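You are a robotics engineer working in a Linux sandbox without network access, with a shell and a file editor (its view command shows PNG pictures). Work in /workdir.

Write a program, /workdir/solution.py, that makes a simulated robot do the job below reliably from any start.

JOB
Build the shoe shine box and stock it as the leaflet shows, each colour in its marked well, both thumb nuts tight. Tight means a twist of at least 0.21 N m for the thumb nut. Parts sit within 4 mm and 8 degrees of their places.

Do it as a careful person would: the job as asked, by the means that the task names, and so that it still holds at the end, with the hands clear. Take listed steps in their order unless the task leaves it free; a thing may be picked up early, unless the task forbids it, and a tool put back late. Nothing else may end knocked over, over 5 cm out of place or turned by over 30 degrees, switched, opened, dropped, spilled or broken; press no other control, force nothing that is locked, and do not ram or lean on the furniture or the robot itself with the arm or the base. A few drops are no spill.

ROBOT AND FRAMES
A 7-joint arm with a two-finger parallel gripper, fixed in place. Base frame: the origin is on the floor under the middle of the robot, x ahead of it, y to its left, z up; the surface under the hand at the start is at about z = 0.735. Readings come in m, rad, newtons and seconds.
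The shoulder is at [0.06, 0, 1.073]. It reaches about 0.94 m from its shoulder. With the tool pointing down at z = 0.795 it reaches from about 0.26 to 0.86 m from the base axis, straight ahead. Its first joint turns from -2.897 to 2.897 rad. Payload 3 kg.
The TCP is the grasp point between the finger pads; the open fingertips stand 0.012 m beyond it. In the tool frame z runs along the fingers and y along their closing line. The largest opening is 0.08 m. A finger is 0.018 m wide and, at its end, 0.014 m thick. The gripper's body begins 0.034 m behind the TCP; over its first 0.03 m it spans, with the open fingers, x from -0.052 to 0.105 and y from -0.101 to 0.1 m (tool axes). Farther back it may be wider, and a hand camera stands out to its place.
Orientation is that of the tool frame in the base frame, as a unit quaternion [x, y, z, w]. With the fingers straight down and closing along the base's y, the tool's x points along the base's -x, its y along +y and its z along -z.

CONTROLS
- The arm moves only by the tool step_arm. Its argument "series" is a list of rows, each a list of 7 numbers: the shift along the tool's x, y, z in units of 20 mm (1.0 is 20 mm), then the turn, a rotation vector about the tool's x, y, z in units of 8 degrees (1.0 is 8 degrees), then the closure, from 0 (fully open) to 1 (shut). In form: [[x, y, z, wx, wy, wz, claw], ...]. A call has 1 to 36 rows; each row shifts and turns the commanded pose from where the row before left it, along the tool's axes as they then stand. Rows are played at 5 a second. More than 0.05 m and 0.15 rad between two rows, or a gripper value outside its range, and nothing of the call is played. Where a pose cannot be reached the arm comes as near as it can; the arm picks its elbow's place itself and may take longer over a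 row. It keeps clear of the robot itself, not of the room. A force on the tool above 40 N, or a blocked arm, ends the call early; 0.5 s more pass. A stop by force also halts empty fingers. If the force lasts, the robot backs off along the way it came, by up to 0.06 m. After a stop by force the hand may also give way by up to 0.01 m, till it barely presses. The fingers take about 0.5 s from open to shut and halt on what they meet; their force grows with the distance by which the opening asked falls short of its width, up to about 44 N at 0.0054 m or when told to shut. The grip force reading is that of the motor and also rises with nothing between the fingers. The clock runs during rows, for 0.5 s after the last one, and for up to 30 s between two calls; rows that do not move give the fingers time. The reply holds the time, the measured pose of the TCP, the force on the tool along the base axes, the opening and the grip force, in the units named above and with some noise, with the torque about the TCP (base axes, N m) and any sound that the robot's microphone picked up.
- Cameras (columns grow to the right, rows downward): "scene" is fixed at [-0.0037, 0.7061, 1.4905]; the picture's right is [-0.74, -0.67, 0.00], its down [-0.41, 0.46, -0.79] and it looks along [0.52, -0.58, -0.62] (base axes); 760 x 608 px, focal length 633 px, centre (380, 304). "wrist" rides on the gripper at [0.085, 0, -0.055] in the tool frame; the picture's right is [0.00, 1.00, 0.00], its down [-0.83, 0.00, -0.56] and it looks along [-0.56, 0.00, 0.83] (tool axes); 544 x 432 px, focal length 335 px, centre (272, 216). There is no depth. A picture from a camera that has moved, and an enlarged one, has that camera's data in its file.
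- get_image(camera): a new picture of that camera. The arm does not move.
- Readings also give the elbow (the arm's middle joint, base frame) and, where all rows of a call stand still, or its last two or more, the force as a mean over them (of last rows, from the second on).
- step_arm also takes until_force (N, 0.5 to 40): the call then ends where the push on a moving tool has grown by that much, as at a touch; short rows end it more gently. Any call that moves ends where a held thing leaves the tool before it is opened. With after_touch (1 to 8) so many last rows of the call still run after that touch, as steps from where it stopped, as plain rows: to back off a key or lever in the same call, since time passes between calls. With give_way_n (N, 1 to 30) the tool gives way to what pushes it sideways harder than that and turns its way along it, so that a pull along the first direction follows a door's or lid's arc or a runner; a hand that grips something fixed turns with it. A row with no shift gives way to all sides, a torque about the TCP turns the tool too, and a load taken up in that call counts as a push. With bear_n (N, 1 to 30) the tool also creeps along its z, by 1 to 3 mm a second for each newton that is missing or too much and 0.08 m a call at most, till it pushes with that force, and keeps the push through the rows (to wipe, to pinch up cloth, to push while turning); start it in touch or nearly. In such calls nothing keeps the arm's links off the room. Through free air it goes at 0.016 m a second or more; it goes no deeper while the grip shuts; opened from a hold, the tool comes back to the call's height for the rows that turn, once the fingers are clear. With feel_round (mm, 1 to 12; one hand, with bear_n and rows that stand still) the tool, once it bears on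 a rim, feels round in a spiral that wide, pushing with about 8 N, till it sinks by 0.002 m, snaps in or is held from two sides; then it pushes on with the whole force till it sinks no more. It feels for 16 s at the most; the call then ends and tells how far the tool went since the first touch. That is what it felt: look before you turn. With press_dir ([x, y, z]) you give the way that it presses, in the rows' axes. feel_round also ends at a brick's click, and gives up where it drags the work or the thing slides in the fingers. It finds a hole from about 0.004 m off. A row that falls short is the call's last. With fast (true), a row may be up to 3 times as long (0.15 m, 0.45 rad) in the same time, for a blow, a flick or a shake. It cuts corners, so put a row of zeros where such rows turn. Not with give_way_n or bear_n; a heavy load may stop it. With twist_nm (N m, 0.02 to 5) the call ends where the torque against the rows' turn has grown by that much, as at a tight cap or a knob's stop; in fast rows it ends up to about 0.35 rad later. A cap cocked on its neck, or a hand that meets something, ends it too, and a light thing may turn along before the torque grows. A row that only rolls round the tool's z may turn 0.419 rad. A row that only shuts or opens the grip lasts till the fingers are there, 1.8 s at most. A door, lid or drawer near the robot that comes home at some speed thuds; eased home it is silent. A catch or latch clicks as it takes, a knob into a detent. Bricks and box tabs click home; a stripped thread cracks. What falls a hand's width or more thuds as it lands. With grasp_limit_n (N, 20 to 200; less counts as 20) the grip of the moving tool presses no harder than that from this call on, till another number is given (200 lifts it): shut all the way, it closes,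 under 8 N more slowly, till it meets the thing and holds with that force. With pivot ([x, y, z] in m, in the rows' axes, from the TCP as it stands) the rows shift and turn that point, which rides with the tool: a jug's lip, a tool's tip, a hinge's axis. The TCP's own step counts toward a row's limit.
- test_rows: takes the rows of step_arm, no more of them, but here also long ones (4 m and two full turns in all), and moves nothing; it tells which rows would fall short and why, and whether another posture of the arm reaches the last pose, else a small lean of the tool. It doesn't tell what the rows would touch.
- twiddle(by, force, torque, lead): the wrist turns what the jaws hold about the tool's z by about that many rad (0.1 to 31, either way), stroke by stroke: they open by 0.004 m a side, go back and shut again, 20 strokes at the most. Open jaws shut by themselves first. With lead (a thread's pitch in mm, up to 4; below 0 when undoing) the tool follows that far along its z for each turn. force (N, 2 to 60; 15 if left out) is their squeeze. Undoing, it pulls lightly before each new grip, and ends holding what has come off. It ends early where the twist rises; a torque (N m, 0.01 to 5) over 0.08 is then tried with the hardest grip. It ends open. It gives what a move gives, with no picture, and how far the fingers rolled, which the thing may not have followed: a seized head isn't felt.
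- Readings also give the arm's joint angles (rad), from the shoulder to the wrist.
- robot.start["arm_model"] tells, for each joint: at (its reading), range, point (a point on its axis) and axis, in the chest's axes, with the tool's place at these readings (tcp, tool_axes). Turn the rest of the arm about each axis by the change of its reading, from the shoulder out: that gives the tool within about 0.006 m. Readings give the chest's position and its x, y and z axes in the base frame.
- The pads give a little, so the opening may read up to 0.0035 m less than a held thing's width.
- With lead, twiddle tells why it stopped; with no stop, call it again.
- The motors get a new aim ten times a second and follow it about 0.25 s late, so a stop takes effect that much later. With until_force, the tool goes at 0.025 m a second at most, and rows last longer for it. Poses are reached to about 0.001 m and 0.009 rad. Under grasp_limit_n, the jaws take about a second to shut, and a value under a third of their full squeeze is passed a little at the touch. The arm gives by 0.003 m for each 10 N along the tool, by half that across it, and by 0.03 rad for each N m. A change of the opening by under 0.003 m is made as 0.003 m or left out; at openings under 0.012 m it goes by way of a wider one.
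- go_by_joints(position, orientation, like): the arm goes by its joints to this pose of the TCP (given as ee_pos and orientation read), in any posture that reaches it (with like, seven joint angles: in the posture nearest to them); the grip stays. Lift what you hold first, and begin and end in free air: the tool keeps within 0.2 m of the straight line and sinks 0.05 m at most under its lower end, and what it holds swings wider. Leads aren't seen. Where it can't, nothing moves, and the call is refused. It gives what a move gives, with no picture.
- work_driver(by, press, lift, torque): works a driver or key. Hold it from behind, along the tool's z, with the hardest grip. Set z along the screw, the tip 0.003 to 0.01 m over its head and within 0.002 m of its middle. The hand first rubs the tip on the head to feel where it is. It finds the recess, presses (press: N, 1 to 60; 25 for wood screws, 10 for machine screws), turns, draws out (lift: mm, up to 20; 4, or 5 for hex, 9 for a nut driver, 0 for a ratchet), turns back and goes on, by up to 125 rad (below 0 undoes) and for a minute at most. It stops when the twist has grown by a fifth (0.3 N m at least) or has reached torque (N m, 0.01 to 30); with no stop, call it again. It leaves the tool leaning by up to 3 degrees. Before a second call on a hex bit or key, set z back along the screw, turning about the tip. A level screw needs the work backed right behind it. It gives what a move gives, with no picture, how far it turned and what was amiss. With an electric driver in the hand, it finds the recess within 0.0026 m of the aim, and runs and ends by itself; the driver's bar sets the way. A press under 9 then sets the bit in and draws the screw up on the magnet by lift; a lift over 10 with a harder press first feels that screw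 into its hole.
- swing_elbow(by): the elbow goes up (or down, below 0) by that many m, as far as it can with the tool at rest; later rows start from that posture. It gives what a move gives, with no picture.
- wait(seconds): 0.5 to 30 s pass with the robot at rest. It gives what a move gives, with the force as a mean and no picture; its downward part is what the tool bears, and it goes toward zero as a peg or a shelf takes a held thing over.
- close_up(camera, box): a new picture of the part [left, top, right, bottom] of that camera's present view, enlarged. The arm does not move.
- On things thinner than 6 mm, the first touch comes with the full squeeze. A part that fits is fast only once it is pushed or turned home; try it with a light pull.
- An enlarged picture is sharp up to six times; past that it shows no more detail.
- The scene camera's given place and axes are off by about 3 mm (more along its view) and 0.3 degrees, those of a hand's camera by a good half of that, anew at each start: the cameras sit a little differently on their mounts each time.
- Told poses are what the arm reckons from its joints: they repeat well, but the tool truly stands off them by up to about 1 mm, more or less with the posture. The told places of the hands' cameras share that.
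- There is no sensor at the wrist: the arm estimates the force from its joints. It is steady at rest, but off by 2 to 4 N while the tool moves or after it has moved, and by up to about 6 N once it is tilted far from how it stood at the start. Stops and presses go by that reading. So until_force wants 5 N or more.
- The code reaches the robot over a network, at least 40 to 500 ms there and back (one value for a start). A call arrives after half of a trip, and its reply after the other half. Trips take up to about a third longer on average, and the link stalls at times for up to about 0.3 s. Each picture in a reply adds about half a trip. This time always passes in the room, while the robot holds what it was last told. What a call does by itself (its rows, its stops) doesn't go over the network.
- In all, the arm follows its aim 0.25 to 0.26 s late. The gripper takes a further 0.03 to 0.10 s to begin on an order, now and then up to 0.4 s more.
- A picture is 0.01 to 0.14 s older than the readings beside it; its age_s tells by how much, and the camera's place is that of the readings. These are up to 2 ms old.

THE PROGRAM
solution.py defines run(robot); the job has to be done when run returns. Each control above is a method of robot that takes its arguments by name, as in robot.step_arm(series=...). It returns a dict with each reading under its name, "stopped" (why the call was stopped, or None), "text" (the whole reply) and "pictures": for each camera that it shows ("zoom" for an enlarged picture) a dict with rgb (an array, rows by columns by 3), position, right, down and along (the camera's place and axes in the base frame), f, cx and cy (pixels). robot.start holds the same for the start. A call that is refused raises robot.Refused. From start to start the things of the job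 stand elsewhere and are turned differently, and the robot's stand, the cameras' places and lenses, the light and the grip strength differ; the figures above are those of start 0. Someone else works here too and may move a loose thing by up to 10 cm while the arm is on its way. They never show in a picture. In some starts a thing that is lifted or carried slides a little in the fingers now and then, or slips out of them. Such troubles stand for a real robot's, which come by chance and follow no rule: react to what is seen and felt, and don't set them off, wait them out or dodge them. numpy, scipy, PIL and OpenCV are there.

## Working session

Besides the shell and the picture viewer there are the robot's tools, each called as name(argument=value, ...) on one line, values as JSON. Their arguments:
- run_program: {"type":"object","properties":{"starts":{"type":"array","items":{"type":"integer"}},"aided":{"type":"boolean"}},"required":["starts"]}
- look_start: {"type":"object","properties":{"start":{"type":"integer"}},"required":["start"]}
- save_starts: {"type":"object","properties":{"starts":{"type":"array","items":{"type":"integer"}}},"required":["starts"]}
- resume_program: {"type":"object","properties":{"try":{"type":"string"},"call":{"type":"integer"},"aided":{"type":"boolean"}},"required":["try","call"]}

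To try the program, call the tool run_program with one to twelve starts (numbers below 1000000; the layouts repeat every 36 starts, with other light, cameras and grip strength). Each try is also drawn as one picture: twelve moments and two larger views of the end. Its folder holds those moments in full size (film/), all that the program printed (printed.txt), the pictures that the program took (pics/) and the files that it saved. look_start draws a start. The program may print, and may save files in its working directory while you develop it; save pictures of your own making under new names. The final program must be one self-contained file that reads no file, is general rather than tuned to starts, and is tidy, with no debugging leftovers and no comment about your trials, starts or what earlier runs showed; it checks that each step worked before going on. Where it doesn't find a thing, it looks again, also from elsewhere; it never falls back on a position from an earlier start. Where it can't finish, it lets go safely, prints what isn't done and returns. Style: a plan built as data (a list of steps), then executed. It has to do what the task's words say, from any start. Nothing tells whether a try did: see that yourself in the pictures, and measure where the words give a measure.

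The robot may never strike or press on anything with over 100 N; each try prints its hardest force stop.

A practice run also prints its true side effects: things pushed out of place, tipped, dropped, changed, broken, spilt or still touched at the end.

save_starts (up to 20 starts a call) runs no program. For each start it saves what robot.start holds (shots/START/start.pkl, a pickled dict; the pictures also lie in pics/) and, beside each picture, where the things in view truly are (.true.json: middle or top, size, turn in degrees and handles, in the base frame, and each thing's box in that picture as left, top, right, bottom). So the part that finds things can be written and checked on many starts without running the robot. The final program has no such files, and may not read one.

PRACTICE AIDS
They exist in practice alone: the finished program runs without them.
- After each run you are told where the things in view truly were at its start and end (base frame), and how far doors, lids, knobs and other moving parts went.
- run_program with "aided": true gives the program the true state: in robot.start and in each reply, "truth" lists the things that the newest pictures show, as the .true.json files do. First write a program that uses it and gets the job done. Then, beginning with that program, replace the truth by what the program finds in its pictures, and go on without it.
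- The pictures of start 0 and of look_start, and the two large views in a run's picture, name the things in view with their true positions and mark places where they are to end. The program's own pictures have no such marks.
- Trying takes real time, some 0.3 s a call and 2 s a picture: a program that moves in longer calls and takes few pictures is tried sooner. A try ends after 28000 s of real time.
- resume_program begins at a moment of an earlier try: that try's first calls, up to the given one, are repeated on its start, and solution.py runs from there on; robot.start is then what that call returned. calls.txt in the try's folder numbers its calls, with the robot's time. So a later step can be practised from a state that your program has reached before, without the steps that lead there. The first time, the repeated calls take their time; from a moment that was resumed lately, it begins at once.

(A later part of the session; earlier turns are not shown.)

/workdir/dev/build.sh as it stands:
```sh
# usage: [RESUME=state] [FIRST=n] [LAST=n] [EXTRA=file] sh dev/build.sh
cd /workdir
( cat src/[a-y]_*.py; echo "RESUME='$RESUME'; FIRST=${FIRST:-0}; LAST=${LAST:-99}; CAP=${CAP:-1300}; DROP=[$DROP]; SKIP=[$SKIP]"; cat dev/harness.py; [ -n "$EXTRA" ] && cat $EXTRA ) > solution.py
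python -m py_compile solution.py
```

```bash
cd /workdir && for s in 108 109 110 111 112 113 114 115; do echo "== $s"; grep -h "^!!" runs/075_start$s/log.txt | grep -v "lost\|has left\|built" | sed 's/FORCED EARLY DROP of/DROP/; s/!! //; s/ gap.*//' | cut -c1-90 | tr '\n' '|'; echo; done; grep -n "release at\|sound\|thud" runs/075_start112/log.txt | cut -c1-170
```

```text
== 108
#67 DROP red side panel from 149 mm|#149 DROP red side panel from 74 mm|#225 DROP yellow divider from 148 mm|#324 DROP green end panel from 147 mm|#395 DROP green end panel from 56 mm|#504 DROP black foot rest from 135 mm|
== 109
#68 DROP red side panel from 116 mm|#147 DROP red side panel from 46 mm|#226 DROP yellow divider from 51 mm|#300 DROP green end panel from 104 mm|#372 DROP green end panel from 187 mm|#403 set down green end panel|#474 DROP black foot rest from 86 mm|
== 110
#67 DROP red side panel from 125 mm|#146 DROP red side panel from 185 mm|#223 DROP yellow divider from 176 mm|#301 DROP green end panel from 169 mm|#370 DROP green end panel from 77 mm|#451 DROP black foot rest from 47 mm|
== 111
#67 DROP red side panel from 67 mm|#138 DROP red side panel from 145 mm|#218 DROP yellow divider from 84 mm|#295 DROP green end panel from 105 mm|#369 DROP green end panel from 65 mm|#447 DROP black foot rest from 106 mm|
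== 112
#67 DROP red side panel from 82 mm|#151 DROP red side panel from 114 mm|#185 set down red side panel|#272 DROP yellow divider from 121 mm|#344 DROP green end panel from 190 mm|#417 DROP green end panel from 128 mm|#491 DROP black foot rest from 136 mm|
== 113
#67 DROP red side panel from 150 mm|#148 DROP red side panel from 49 mm|#230 DROP yellow divider from 111 mm|#313 DROP green end panel from 167 mm|#393 DROP green end panel from 76 mm|#468 DROP black foot rest from 33 mm|
== 114
#66 DROP red side panel from 33 mm|#144 DROP red side panel from 151 mm|#224 set down red side panel|#264 set down red side panel|#342 DROP yellow divider from 154 mm|#416 DROP green end panel from 102 mm|#488 DROP green end panel from 94 mm|#568 DROP black foot rest from 96 mm|
== 115
#67 DROP red side panel from 52 mm|#145 DROP red side panel from 150 mm|#222 DROP yellow divider from 50 mm|#296 DROP green end panel from 168 mm|#367 DROP green end panel from 84 mm|#452 DROP black foot rest from 152 mm|
45:   #123 release at [0.3 75.9 14.8 | 0.11 -0.33 179.82] force [-1.7 -0.9  2.9]
62:   #150 step_arm: heard: thud [-0.6, -0.9, 0.9] [0.07, 0.09, -0.2]
84:   #196 release at [-267.9 25.6 146.9 | -64.76 -72.06 -65.10] force [-0.5 -1.1 -0.6]
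104:   #241 release at [-0.5 -74.7 16.8 | -0.06 0.11 0.08] force [-3.5 -1.2  1.9]
125:   #271 step_arm: heard: thud [-2.5, -0.9, 0.4] [-0.01, -0.11, -0.08]
152:   #319 release at [0.6 0.4 14.4 | -0.05 -0.15 90.02] force [-1.9 -0.9  3.9]
169:   #343 step_arm: heard: thud [-2.5, -4.0, 1.4] [0.3, -0.07, 0.16]
196:   #391 release at [145.5 0.4 13.6 | 0.03 -0.12 -90.30] force [-3.  -1.1  3.6]
213:   #416 step_arm: heard: thud [-1.8, -0.7, -0.1] [0.04, -0.03, -0.06]
240:   #460 release at [-144.7 0.5 14.5 | 0.00 -0.26 90.04] force [-2.1 -1.2  2.3]
264:   #490 step_arm: heard: thud [-3.0, -0.7, -1.2] [-0.21, -0.12, 0.08]
293:   #543 release at [-1.0 0.4 139.4 | 0.08 0.04 0.09] force [-2.   0.1  0.5]
```

```bash
cd /workdir && (echo "POOL=[1,2,3,4,5,6,7,8]; COUNT=8"; cat /tmp/x11.py) > /tmp/x11a.py
LAST=10 CAP=1500 EXTRA=/tmp/x11a.py sh dev/build.sh
```

```text
(no output)
```

run_program(starts=[116,117,118,119,120,121,122,123])

```text
start 116: the program ran to its end; ended at 1321 s after 697 calls; force stops 0; side effects: none; picture: runs/076_start116/film.png
truly, at the start (base frame, m): shine box base middle [0.365, 0.465, 0.818], turned -45.0 degrees; green end panel middle [0.031, 0.714, 0.805], turned 44.0 degrees; red side panel middle [0.198, 0.656, 0.769], turned 44.0 degrees; green end panel middle [0.144, 0.824, 0.805], turned 44.0 degrees; red side panel middle [0.229, 0.623, 0.769], turned 44.0 degrees; yellow divider middle [0.17, 0.684, 0.769], turned 44.0 degrees; foot rest middle [0.128, 0.727, 0.762], turned 44.0 degrees; black polish tin middle [0.627, 0.06, 0.751], turned 158.0 degrees; black dauber middle [0.81, 0.261, 0.787], turned 100.0 degrees; brown polish tin middle [0.513, 0.153, 0.753], turned 174.0 degrees; brown dauber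 middle [0.752, 0.212, 0.787], turned -15.0 degrees; cream polish tin middle [0.565, 0.23, 0.753], turned 136.0 degrees; cream dauber middle [0.525, 0.34, 0.779], turned -101.0 degrees; blue bottle middle [0.481, 0.263, 0.789], turned -172.0 degrees; white bottle middle [0.742, 0.342, 0.789], turned 79.0 degrees; thumb nut middle [0.583, 0.401, 0.744], turned -45.0 degrees
truly, at the end (base frame, m): shine box base middle [0.365, 0.465, 0.818], turned -45.0 degrees; green end panel middle [0.031, 0.714, 0.805], turned 44.0 degrees; red side panel middle [0.198, 0.656, 0.769], turned 44.0 degrees; green end panel middle [0.144, 0.824, 0.805], turned 44.0 degrees; red side panel middle [0.229, 0.623, 0.769], turned 44.0 degrees; yellow divider middle [0.17, 0.684, 0.769], turned 44.0 degrees; foot rest middle [0.128, 0.727, 0.762], turned 44.0 degrees; black polish tin middle [0.367, 0.413, 0.773], turned -132.0 degrees; black dauber middle [0.308, 0.461, 0.793], turned 175.0 degrees; brown polish tin middle [0.417, 0.462, 0.773], turned -171.0 degrees; brown dauber middle [0.338, 0.491, 0.793], turned 105.0 degrees; cream polish tin middle [0.426, 0.402, 0.773], turned -134.0 degrees; cream dauber middle [0.368, 0.522, 0.793], turned -103.0 degrees; blue bottle middle [0.279, 0.503, 0.795], turned -157.0 degrees; white bottle middle [0.326, 0.551, 0.795], turned 63.0 degrees; thumb nut middle [0.583, 0.401, 0.744], turned -45.0 degrees
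left [] calls 697 cpu 190

start 117: the program ran to its end; ended at 2760 s after 1500 calls; force stops 0; side effects: shine dauber cream on the floor; picture: runs/076_start117/film.png
truly, at the start (base frame, m): shine box base middle [0.448, 0.391, 0.818], turned -54.0 degrees; green end panel middle [0.112, 0.674, 0.805], turned 41.0 degrees; red side panel middle [0.275, 0.606, 0.769], turned 41.0 degrees; green end panel middle [0.232, 0.778, 0.805], turned 41.0 degrees; red side panel middle [0.304, 0.572, 0.769], turned 41.0 degrees; yellow divider middle [0.249, 0.637, 0.769], turned 41.0 degrees; foot rest middle [0.21, 0.682, 0.762], turned 41.0 degrees; black polish tin middle [0.66, -0.012, 0.753], turned -82.0 degrees; black dauber middle [0.874, 0.232, 0.779], turned -168.0 degrees; brown polish tin middle [0.552, 0.148, 0.753], turned -45.0 degrees; brown dauber middle [0.782, 0.201, 0.787], turned 50.0 degrees; cream polish tin middle [0.591, 0.233, 0.753], turned -131.0 degrees; cream dauber middle [0.579, 0.039, 0.779], turned 140.0 degrees; blue bottle middle [0.712, 0.327, 0.789], turned -48.0 degrees; white bottle middle [0.853, 0.17, 0.789], turned 37.0 degrees; thumb nut middle [0.602, 0.105, 0.751], turned 127.0 degrees
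truly, at the end (base frame, m): shine box base middle [0.448, 0.391, 0.818], turned -54.0 degrees; green end panel middle [0.112, 0.674, 0.805], turned 41.0 degrees; red side panel middle [0.275, 0.606, 0.769], turned 41.0 degrees; green end panel middle [0.232, 0.778, 0.805], turned 41.0 degrees; red side panel middle [0.304, 0.572, 0.769], turned 41.0 degrees; yellow divider middle [0.249, 0.637, 0.769], turned 41.0 degrees; foot rest middle [0.21, 0.682, 0.762], turned 41.0 degrees; black polish tin middle [0.442, 0.34, 0.773], turned -60.0 degrees; black dauber middle [0.874, 0.232, 0.779], turned -168.0 degrees; brown polish tin middle [0.499, 0.382, 0.773], turned 22.0 degrees; brown dauber middle [0.426, 0.423, 0.793], turned 161.0 degrees; cream polish tin middle [0.501, 0.32, 0.773], turned 25.0 degrees; blue bottle middle [0.369, 0.443, 0.795], turned -43.0 degrees; white bottle middle [0.424, 0.483, 0.795], turned 148.0 degrees; thumb nut middle [0.602, 0.105, 0.751], turned 127.0 degrees; thumb nut middle [0.747, 0.12, 0.751], turned 133.0 degrees
GAVE UP 7
left [7, 8, 9] calls 1501 cpu 294

start 118: the program ran to its end; ended at 1432 s after 831 calls; force stops 0; side effects: none; picture: runs/076_start118/film.png
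truly, at the start (base frame, m): shine box base middle [0.45, 0.392, 0.818], turned -42.0 degrees; green end panel middle [0.059, 0.616, 0.805], turned 44.0 degrees; red side panel middle [0.226, 0.559, 0.769], turned 44.0 degrees; green end panel middle [0.171, 0.727, 0.805], turned 44.0 degrees; red side panel middle [0.257, 0.526, 0.769], turned 44.0 degrees; yellow divider middle [0.198, 0.587, 0.769], turned 44.0 degrees; foot rest middle [0.156, 0.63, 0.762], turned 44.0 degrees; black polish tin middle [0.594, -0.034, 0.753], turned 104.0 degrees; black dauber middle [0.564, 0.209, 0.787], turned -99.0 degrees; brown polish tin middle [0.458, 0.09, 0.751], turned 132.0 degrees; brown dauber middle [0.747, 0.152, 0.787], turned 160.0 degrees; cream polish tin middle [0.804, 0.182, 0.753], turned -173.0 degrees; cream dauber middle [0.643, 0.287, 0.787], turned 130.0 degrees; blue bottle middle [0.767, 0.09, 0.789], turned 141.0 degrees; white bottle middle [0.671, 0.053, 0.789], turned 146.0 degrees; thumb nut middle [0.699, 0.335, 0.744], turned 168.0 degrees
truly, at the end (base frame, m): shine box base middle [0.45, 0.392, 0.818], turned -42.0 degrees; green end panel middle [0.059, 0.616, 0.805], turned 44.0 degrees; red side panel middle [0.226, 0.559, 0.769], turned 44.0 degrees; green end panel middle [0.171, 0.727, 0.805], turned 44.0 degrees; red side panel middle [0.257, 0.526, 0.769], turned 44.0 degrees; yellow divider middle [0.198, 0.587, 0.769], turned 44.0 degrees; foot rest middle [0.156, 0.63, 0.762], turned 44.0 degrees; black polish tin middle [0.453, 0.34, 0.773], turned -57.0 degrees; black dauber middle [0.394, 0.386, 0.793], turned -66.0 degrees; brown polish tin middle [0.501, 0.393, 0.773], turned -140.0 degrees; brown dauber middle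 [0.422, 0.417, 0.793], turned -77.0 degrees; cream polish tin middle [0.516, 0.334, 0.773], turned -155.0 degrees; cream dauber middle [0.45, 0.449, 0.793], turned 119.0 degrees; blue bottle middle [0.361, 0.426, 0.795], turned 99.0 degrees; white bottle middle [0.407, 0.477, 0.795], turned 170.0 degrees; thumb nut middle [0.699, 0.335, 0.744], turned 168.0 degrees
left [] calls 831 cpu 260

start 119: the program ran to its end; ended at 1285 s after 797 calls; force stops 0; side effects: none; picture: runs/076_start119/film.png
truly, at the start (base frame, m): shine box base middle [0.579, 0.075, 0.818], turned -84.0 degrees; green end panel middle [0.454, 0.494, 0.805], turned 0.0 degrees; red side panel middle [0.533, 0.336, 0.769], turned 0.0 degrees; green end panel middle [0.612, 0.494, 0.805], turned 0.0 degrees; red side panel middle [0.533, 0.291, 0.769], turned 0.0 degrees; yellow divider middle [0.533, 0.376, 0.769], turned 0.0 degrees; foot rest middle [0.533, 0.436, 0.762], turned 0.0 degrees; black polish tin middle [0.436, -0.4, 0.751], turned 25.0 degrees; black dauber middle [0.458, -0.264, 0.787], turned 67.0 degrees; brown polish tin middle [0.412, -0.201, 0.753], turned -25.0 degrees; brown dauber middle [0.588, -0.432, 0.748], turned -170.0 degrees; cream polish tin middle [0.488, -0.178, 0.753], turned 177.0 degrees; cream dauber middle [0.682, -0.381, 0.787], turned -109.0 degrees; blue bottle middle [0.587, -0.142, 0.789], turned -97.0 degrees; white bottle middle [0.543, -0.406, 0.781], turned 35.0 degrees; thumb nut middle [0.556, -0.229, 0.751], turned 141.0 degrees
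truly, at the end (base frame, m): shine box base middle [0.579, 0.075, 0.818], turned -84.0 degrees; green end panel middle [0.454, 0.494, 0.805], turned 0.0 degrees; red side panel middle [0.533, 0.336, 0.769], turned 0.0 degrees; green end panel middle [0.612, 0.494, 0.805], turned 0.0 degrees; red side panel middle [0.533, 0.291, 0.769], turned 0.0 degrees; yellow divider middle [0.533, 0.376, 0.769], turned 0.0 degrees; foot rest middle [0.533, 0.436, 0.762], turned 0.0 degrees; black polish tin middle [0.547, 0.033, 0.773], turned 137.0 degrees; black dauber middle [0.534, 0.109, 0.793], turned 134.0 degrees; brown polish tin middle [0.618, 0.041, 0.773], turned 11.0 degrees; brown dauber middle [0.576, 0.112, 0.793], turned -94.0 degrees; cream polish tin middle [0.589, -0.012, 0.773], turned -147.0 degrees; cream dauber middle [0.618, 0.117, 0.793], turned -104.0 degrees; blue bottle middle [0.536, 0.159, 0.795], turned -92.0 degrees; white bottle middle [0.604, 0.166, 0.795], turned 58.0 degrees; thumb nut middle [0.556, -0.229, 0.751], turned 141.0 degrees
left [] calls 797 cpu 174

start 120: the program ran to its end; ended at 2289 s after 1500 calls; force stops 0; side effects: shine dauber black on the floor; picture: runs/076_start120/film.png
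truly, at the start (base frame, m): shine box base middle [0.405, 0.427, 0.818], turned -46.0 degrees; green end panel middle [0.044, 0.682, 0.805], turned 43.0 degrees; red side panel middle [0.21, 0.621, 0.769], turned 43.0 degrees; green end panel middle [0.159, 0.791, 0.805], turned 43.0 degrees; red side panel middle [0.241, 0.589, 0.769], turned 43.0 degrees; yellow divider middle [0.183, 0.65, 0.769], turned 43.0 degrees; foot rest middle [0.142, 0.694, 0.762], turned 43.0 degrees; black polish tin middle [0.649, 0.051, 0.753], turned 104.0 degrees; black dauber middle [0.52, 0.029, 0.779], turned 175.0 degrees; brown polish tin middle [0.461, 0.157, 0.753], turned -2.0 degrees; brown dauber middle [0.64, 0.126, 0.787], turned 10.0 degrees; cream polish tin middle [0.804, 0.205, 0.753], turned 61.0 degrees; cream dauber middle [0.757, 0.147, 0.787], turned -113.0 degrees; blue bottle middle [0.539, 0.331, 0.764], turned 55.0 degrees; white bottle middle [0.634, 0.343, 0.789], turned 76.0 degrees; thumb nut middle [0.686, 0.26, 0.751], turned -36.0 degrees
truly, at the end (base frame, m): shine box base middle [0.405, 0.427, 0.818], turned -46.0 degrees; green end panel middle [0.044, 0.682, 0.805], turned 43.0 degrees; red side panel middle [0.21, 0.621, 0.769], turned 43.0 degrees; green end panel middle [0.159, 0.791, 0.805], turned 43.0 degrees; red side panel middle [0.241, 0.589, 0.769], turned 43.0 degrees; yellow divider middle [0.183, 0.65, 0.769], turned 43.0 degrees; foot rest middle [0.142, 0.694, 0.762], turned 43.0 degrees; black polish tin middle [0.612, 0.041, 0.753], turned 60.0 degrees; brown polish tin middle [0.456, 0.425, 0.773], turned 28.0 degrees; brown dauber middle [0.378, 0.455, 0.793], turned 126.0 degrees; cream polish tin middle [0.466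, 0.364, 0.773], turned 120.0 degrees; cream dauber middle [0.408, 0.484, 0.793], turned -137.0 degrees; blue bottle middle [0.319, 0.468, 0.795], turned 71.0 degrees; white bottle middle [0.368, 0.514, 0.795], turned 60.0 degrees; thumb nut middle [0.686, 0.26, 0.751], turned -36.0 degrees; thumb nut middle [0.719, 0.214, 0.751], turned -69.0 degrees
left [3, 8, 9] calls 1501 cpu 338

start 121: the program ran to its end; ended at 1370 s after 873 calls; force stops 0; side effects: none; picture: runs/076_start121/film.png
truly, at the start (base frame, m): shine box base middle [0.527, 0.388, 0.818], turned -46.0 degrees; green end panel middle [0.118, 0.605, 0.805], turned 47.0 degrees; red side panel middle [0.287, 0.554, 0.769], turned 47.0 degrees; green end panel middle [0.226, 0.72, 0.805], turned 47.0 degrees; red side panel middle [0.36, 0.491, 0.742], turned -133.0 degrees; yellow divider middle [0.258, 0.581, 0.769], turned 47.0 degrees; foot rest middle [0.214, 0.622, 0.762], turned 47.0 degrees; black polish tin middle [0.839, 0.062, 0.751], turned -34.0 degrees; black dauber middle [0.882, 0.175, 0.787], turned -161.0 degrees; brown polish tin middle [0.527, 0.092, 0.751], turned 11.0 degrees; brown dauber middle [0.817, 0.335, 0.746], turned 134.0 degrees; cream polish tin middle [0.631, 0.028, 0.753], turned 32.0 degrees; cream dauber middle [0.601, 0.184, 0.787], turned -154.0 degrees; blue bottle middle [0.657, 0.207, 0.789], turned -62.0 degrees; white bottle middle [0.817, 0.202, 0.789], turned -126.0 degrees; thumb nut middle [0.626, 0.108, 0.751], turned 42.0 degrees
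truly, at the end (base frame, m): shine box base middle [0.527, 0.388, 0.818], turned -46.0 degrees; green end panel middle [0.118, 0.605, 0.805], turned 47.0 degrees; red side panel middle [0.287, 0.554, 0.769], turned 47.0 degrees; green end panel middle [0.226, 0.72, 0.805], turned 47.0 degrees; red side panel middle [0.36, 0.491, 0.742], turned -133.0 degrees; foot rest middle [0.214, 0.622, 0.762], turned 47.0 degrees; black polish tin middle [0.529, 0.336, 0.773], turned -43.0 degrees; black dauber middle [0.47, 0.387, 0.793], turned -90.0 degrees; brown polish tin middle [0.58, 0.386, 0.773], turned 54.0 degrees; brown dauber middle [0.501, 0.416, 0.793], turned 170.0 degrees; cream polish tin middle [0.588, 0.324, 0.773], turned 121.0 degrees; cream dauber middle [0.531, 0.445, 0.793], turned -110.0 degrees; blue bottle middle [0.441, 0.428, 0.795], turned -109.0 degrees; white bottle middle [0.491, 0.476, 0.795], turned 143.0 degrees; thumb nut middle [0.626, 0.108, 0.751], turned 42.0 degrees; thumb nut middle [0.745, -0.034, 0.744], turned 65.0 degrees
left [] calls 873 cpu 255

start 122: the program ran to its end; ended at 1309 s after 742 calls; force stops 0; side effects: none; picture: runs/076_start122/film.png
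truly, at the start (base frame, m): shine box base middle [0.485, 0.307, 0.818], turned -46.0 degrees; green end panel middle [0.128, 0.555, 0.805], turned 41.0 degrees; red side panel middle [0.292, 0.489, 0.769], turned 41.0 degrees; green end panel middle [0.247, 0.66, 0.805], turned 41.0 degrees; red side panel middle [0.322, 0.455, 0.769], turned 41.0 degrees; yellow divider middle [0.266, 0.519, 0.769], turned 41.0 degrees; foot rest middle [0.226, 0.564, 0.762], turned 41.0 degrees; black polish tin middle [0.763, -0.078, 0.752], turned 113.0 degrees; black dauber middle [0.782, 0.037, 0.787], turned -73.0 degrees; brown polish tin middle [0.761, 0.197, 0.753], turned -69.0 degrees; brown dauber middle [0.899, 0.086, 0.787], turned -19.0 degrees; cream polish tin middle [0.643, -0.014, 0.753], turned -45.0 degrees; cream dauber middle [0.687, -0.142, 0.779], turned -8.0 degrees; blue bottle middle [0.62, 0.201, 0.762], turned -16.0 degrees; white bottle middle [0.783, 0.127, 0.789], turned 179.0 degrees; thumb nut middle [0.581, 0.098, 0.751], turned -2.0 degrees
truly, at the end (base frame, m): shine box base middle [0.485, 0.307, 0.818], turned -46.0 degrees; green end panel middle [0.128, 0.555, 0.805], turned 41.0 degrees; red side panel middle [0.292, 0.489, 0.769], turned 41.0 degrees; green end panel middle [0.247, 0.66, 0.805], turned 41.0 degrees; red side panel middle [0.322, 0.455, 0.769], turned 41.0 degrees; yellow divider middle [0.266, 0.519, 0.769], turned 41.0 degrees; foot rest middle [0.226, 0.564, 0.762], turned 41.0 degrees; black polish tin middle [0.485, 0.255, 0.773], turned -94.0 degrees; black dauber middle [0.428, 0.304, 0.793], turned 0.0 degrees; brown polish tin middle [0.537, 0.302, 0.773], turned -78.0 degrees; brown dauber middle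 [0.458, 0.335, 0.793], turned 141.0 degrees; cream polish tin middle [0.546, 0.244, 0.773], turned 44.0 degrees; cream dauber middle [0.489, 0.363, 0.793], turned 23.0 degrees; blue bottle middle [0.398, 0.347, 0.795], turned -37.0 degrees; white bottle middle [0.449, 0.394, 0.795], turned 178.0 degrees; thumb nut middle [0.581, 0.098, 0.751], turned -2.0 degrees
left [] calls 742 cpu 208

start 123: the program ran to its end; ended at 1194 s after 736 calls; force stops 0; side effects: none; picture: runs/076_start123/film.png
truly, at the start (base frame, m): shine box base middle [0.403, 0.346, 0.818], turned -45.0 degrees; green end panel middle [0.038, 0.572, 0.805], turned 48.0 degrees; red side panel middle [0.208, 0.524, 0.769], turned 48.0 degrees; green end panel middle [0.145, 0.689, 0.805], turned 48.0 degrees; red side panel middle [0.3, 0.489, 0.761], turned 45.0 degrees; yellow divider middle [0.179, 0.551, 0.769], turned 48.0 degrees; foot rest middle [0.135, 0.591, 0.762], turned 48.0 degrees; black polish tin middle [0.601, -0.086, 0.753], turned -132.0 degrees; black dauber middle [0.657, 0.099, 0.787], turned -145.0 degrees; brown polish tin middle [0.531, 0.166, 0.753], turned -6.0 degrees; brown dauber middle [0.596, 0.133, 0.787], turned -44.0 degrees; cream polish tin middle [0.594, 0.001, 0.753], turned 56.0 degrees; cream dauber middle [0.784, 0.173, 0.787], turned -127.0 degrees; blue bottle middle [0.707, 0.158, 0.789], turned -142.0 degrees; white bottle middle [0.603, 0.298, 0.75], turned 40.0 degrees; thumb nut middle [0.477, 0.112, 0.751], turned 179.0 degrees
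truly, at the end (base frame, m): shine box base middle [0.403, 0.346, 0.818], turned -45.0 degrees; green end panel middle [0.038, 0.572, 0.805], turned 48.0 degrees; red side panel middle [0.208, 0.524, 0.769], turned 48.0 degrees; green end panel middle [0.145, 0.689, 0.805], turned 48.0 degrees; red side panel middle [0.3, 0.489, 0.761], turned 45.0 degrees; yellow divider middle [0.179, 0.551, 0.769], turned 48.0 degrees; foot rest middle [0.135, 0.591, 0.762], turned 48.0 degrees; black polish tin middle [0.404, 0.294, 0.773], turned -85.0 degrees; black dauber middle [0.347, 0.343, 0.793], turned -78.0 degrees; brown polish tin middle [0.455, 0.346, 0.773], turned 54.0 degrees; brown dauber middle [0.376, 0.374, 0.793], turned 76.0 degrees; cream polish tin middle [0.465, 0.283, 0.773], turned -112.0 degrees; cream dauber middle [0.406, 0.403, 0.793], turned -127.0 degrees; blue bottle middle [0.317, 0.384, 0.795], turned 161.0 degrees; white bottle middle [0.365, 0.434, 0.795], turned 57.0 degrees; thumb nut middle [0.478, 0.112, 0.751], turned 178.0 degrees
left [] calls 736 cpu 150
```

```bash
cd /workdir && for s in 116 117 118 119 120 121 122 123; do echo "== $s"; grep -h "^!!\|GAVE" runs/076_start$s/log.txt | grep -v "lost\|has left\|built\|make room" | sed 's/FORCED EARLY DROP of/DROP/; s/!! //; s/ gap.*//; s/ from .*//; s/a [a-z]* into its well: //' | cut -c1-70 | tr '\n' '|'; echo; done
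```

```text
== 116
#70 DROP cream tin|#138 DROP brown tin|#232 DROP black tin|#287 set down black tin|#371 DROP white bottle|#439 DROP blue bottle|#507 DROP brown dauber|#575 DROP cream dauber|#643 DROP black dauber|
== 117
#67 DROP cream tin|#134 DROP brown tin|#204 DROP black tin|#278 DROP white bottle|#346 DROP blue bottle|#414 DROP brown dauber|#489 DROP cream dauber|#569 the fingers closed to 0 mm on the cream dauber|#721 the cream dauber is nowhere to be seen|#866 the cream dauber is nowhere to be seen|#934 the fingers closed to 0 mm on the cream dauber|#1066 the fingers closed to 0 mm on the cream dauber|GAVE UP 7|#1218 the cream dauber is nowhere to be seen|#1375 the cream dauber is nowhere to be seen|CAP|
== 118
#67 DROP cream tin|#138 DROP brown tin|#196 set down brown tin|#231 set down brown tin|#347 DROP black tin|#405 set down black tin|#492 DROP white bottle|#560 DROP blue bottle|#628 DROP brown dauber|#703 DROP cream dauber|#771 DROP black dauber|
== 119
#67 DROP cream tin|#134 DROP brown tin|#205 DROP black tin|#281 DROP white bottle|#333 set down white bottle|#410 DROP blue bottle|#462 set down blue bottle|#548 set down brown dauber|#552 DROP brown dauber|#592 set down brown dauber|#668 DROP cream dauber|#736 DROP black dauber|
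== 120
#70 DROP cream tin|#137 DROP brown tin|#210 DROP black tin|#280 DROP white bottle|#347 set down blue bottle|#351 DROP blue bottle|#389 set down blue bottle|#462 DROP brown dauber|#538 DROP cream dauber|#590 set down cream dauber|#666 DROP black dauber|#729 set aside black tin|#745 set down black tin|#911 the black dauber is nowhere to be seen|#1074 the black dauber is nowhere to be seen|#1248 the black dauber is nowhere to be seen|#1385 the black dauber is nowhere to be seen|#1464 set aside black dauber|CAP|
== 121
#70 DROP cream tin|#141 DROP brown tin|#284 DROP black tin|#341 set down black tin|#426 DROP white bottle|#494 DROP blue bottle|#561 set down brown dauber|#565 DROP brown dauber|#603 set down brown dauber|#679 DROP cream dauber|#749 DROP black dauber|#791 push black dauber|#804 set down black dauber|
== 122
#70 DROP cream tin|#141 DROP brown tin|#211 DROP black tin|#268 set down black tin|#356 DROP white bottle|#423 set down blue bottle|#427 DROP blue bottle|#465 set down blue bottle|#538 DROP brown dauber|#613 DROP cream dauber|#682 DROP black dauber|
== 123
#62 the cream tin is not where it was|#110 DROP cream tin|#178 DROP brown tin|#245 DROP black tin|#312 set down white bottle|#316 DROP white bottle|#353 set down white bottle|#460 DROP blue bottle|#534 DROP brown dauber|#608 DROP cream dauber|#676 DROP black dauber|
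```

```bash
cd /workdir && cat src/*.py > solution.py && python3 -m py_compile solution.py && wc -l solution.py && awk 'length>140' solution.py | wc -l && diff solution.py /tmp/final_b.py; grep -n "open(\|import " solution.py | head -30
```

```text
2387 solution.py
0
996d995
<     doubts: tuple = ()
1771,1779d1769
<     def squared(self, thing, found, views):
<         """A pose that is nearly upright is made exactly so, unless that fits worse."""
<         T, kind = found.pose, thing.kind
<         if angle_between(T[:3, 2], Z) > 3 * DEG:
<             return T
<         upright = pose(T[:3, 3], tip_onto(T[:3, 2], Z) @ T[:3, :3])
<         again = fit(kind.shape, upright, views, kind.leeway(1, 0), self.blockers(thing), (4, 2.5, 1.5, 1.5))
<         return again.pose if again.quality > found.quality - 0.05 else T
< 
1785,1788c1775
<         """A view of the thing from where the hand stands; raises if that shows it to have gone.
< 
<         Where it has twice been doubted and then been found again from other sides, it is taken to be there.
<         """
---
>         """A view of the thing from where the hand stands; raises if that shows it to have gone."""
1791,1793c1778
<         doubts = sum(np.linalg.norm(spot - thing.centre) < 5 * MM for spot in thing.doubts)
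<         if found.count > 20 and found.quality < thing.kind.sure - 0.08 and doubts < 2:
<             thing.doubts += (thing.centre,)
---
>         if found.count > 20 and found.quality < thing.kind.sure - 0.08:
1806c1791,1794
<                 thing.pose, thing.guesses = self.squared(thing, found, views), []
---
>                 thing.pose, thing.guesses = found.pose, []
>                 if angle_between(thing.pose[:3, 2], Z) < 3 * DEG:
>                     thing.pose = pose(thing.pose[:3, 3], tip_onto(thing.pose[:3, 2], Z) @ thing.pose[:3, :3])
>                     thing.pose = self.refit(thing, views, 1, 0).pose
7:import itertools
8:from collections import Counter, namedtuple
9:from dataclasses import dataclass, field
11:import cv2
12:import numpy as np
13:from scipy.optimize import linear_sum_assignment
14:from scipy.spatial import ConvexHull
15:from scipy.spatial.transform import Rotation
```

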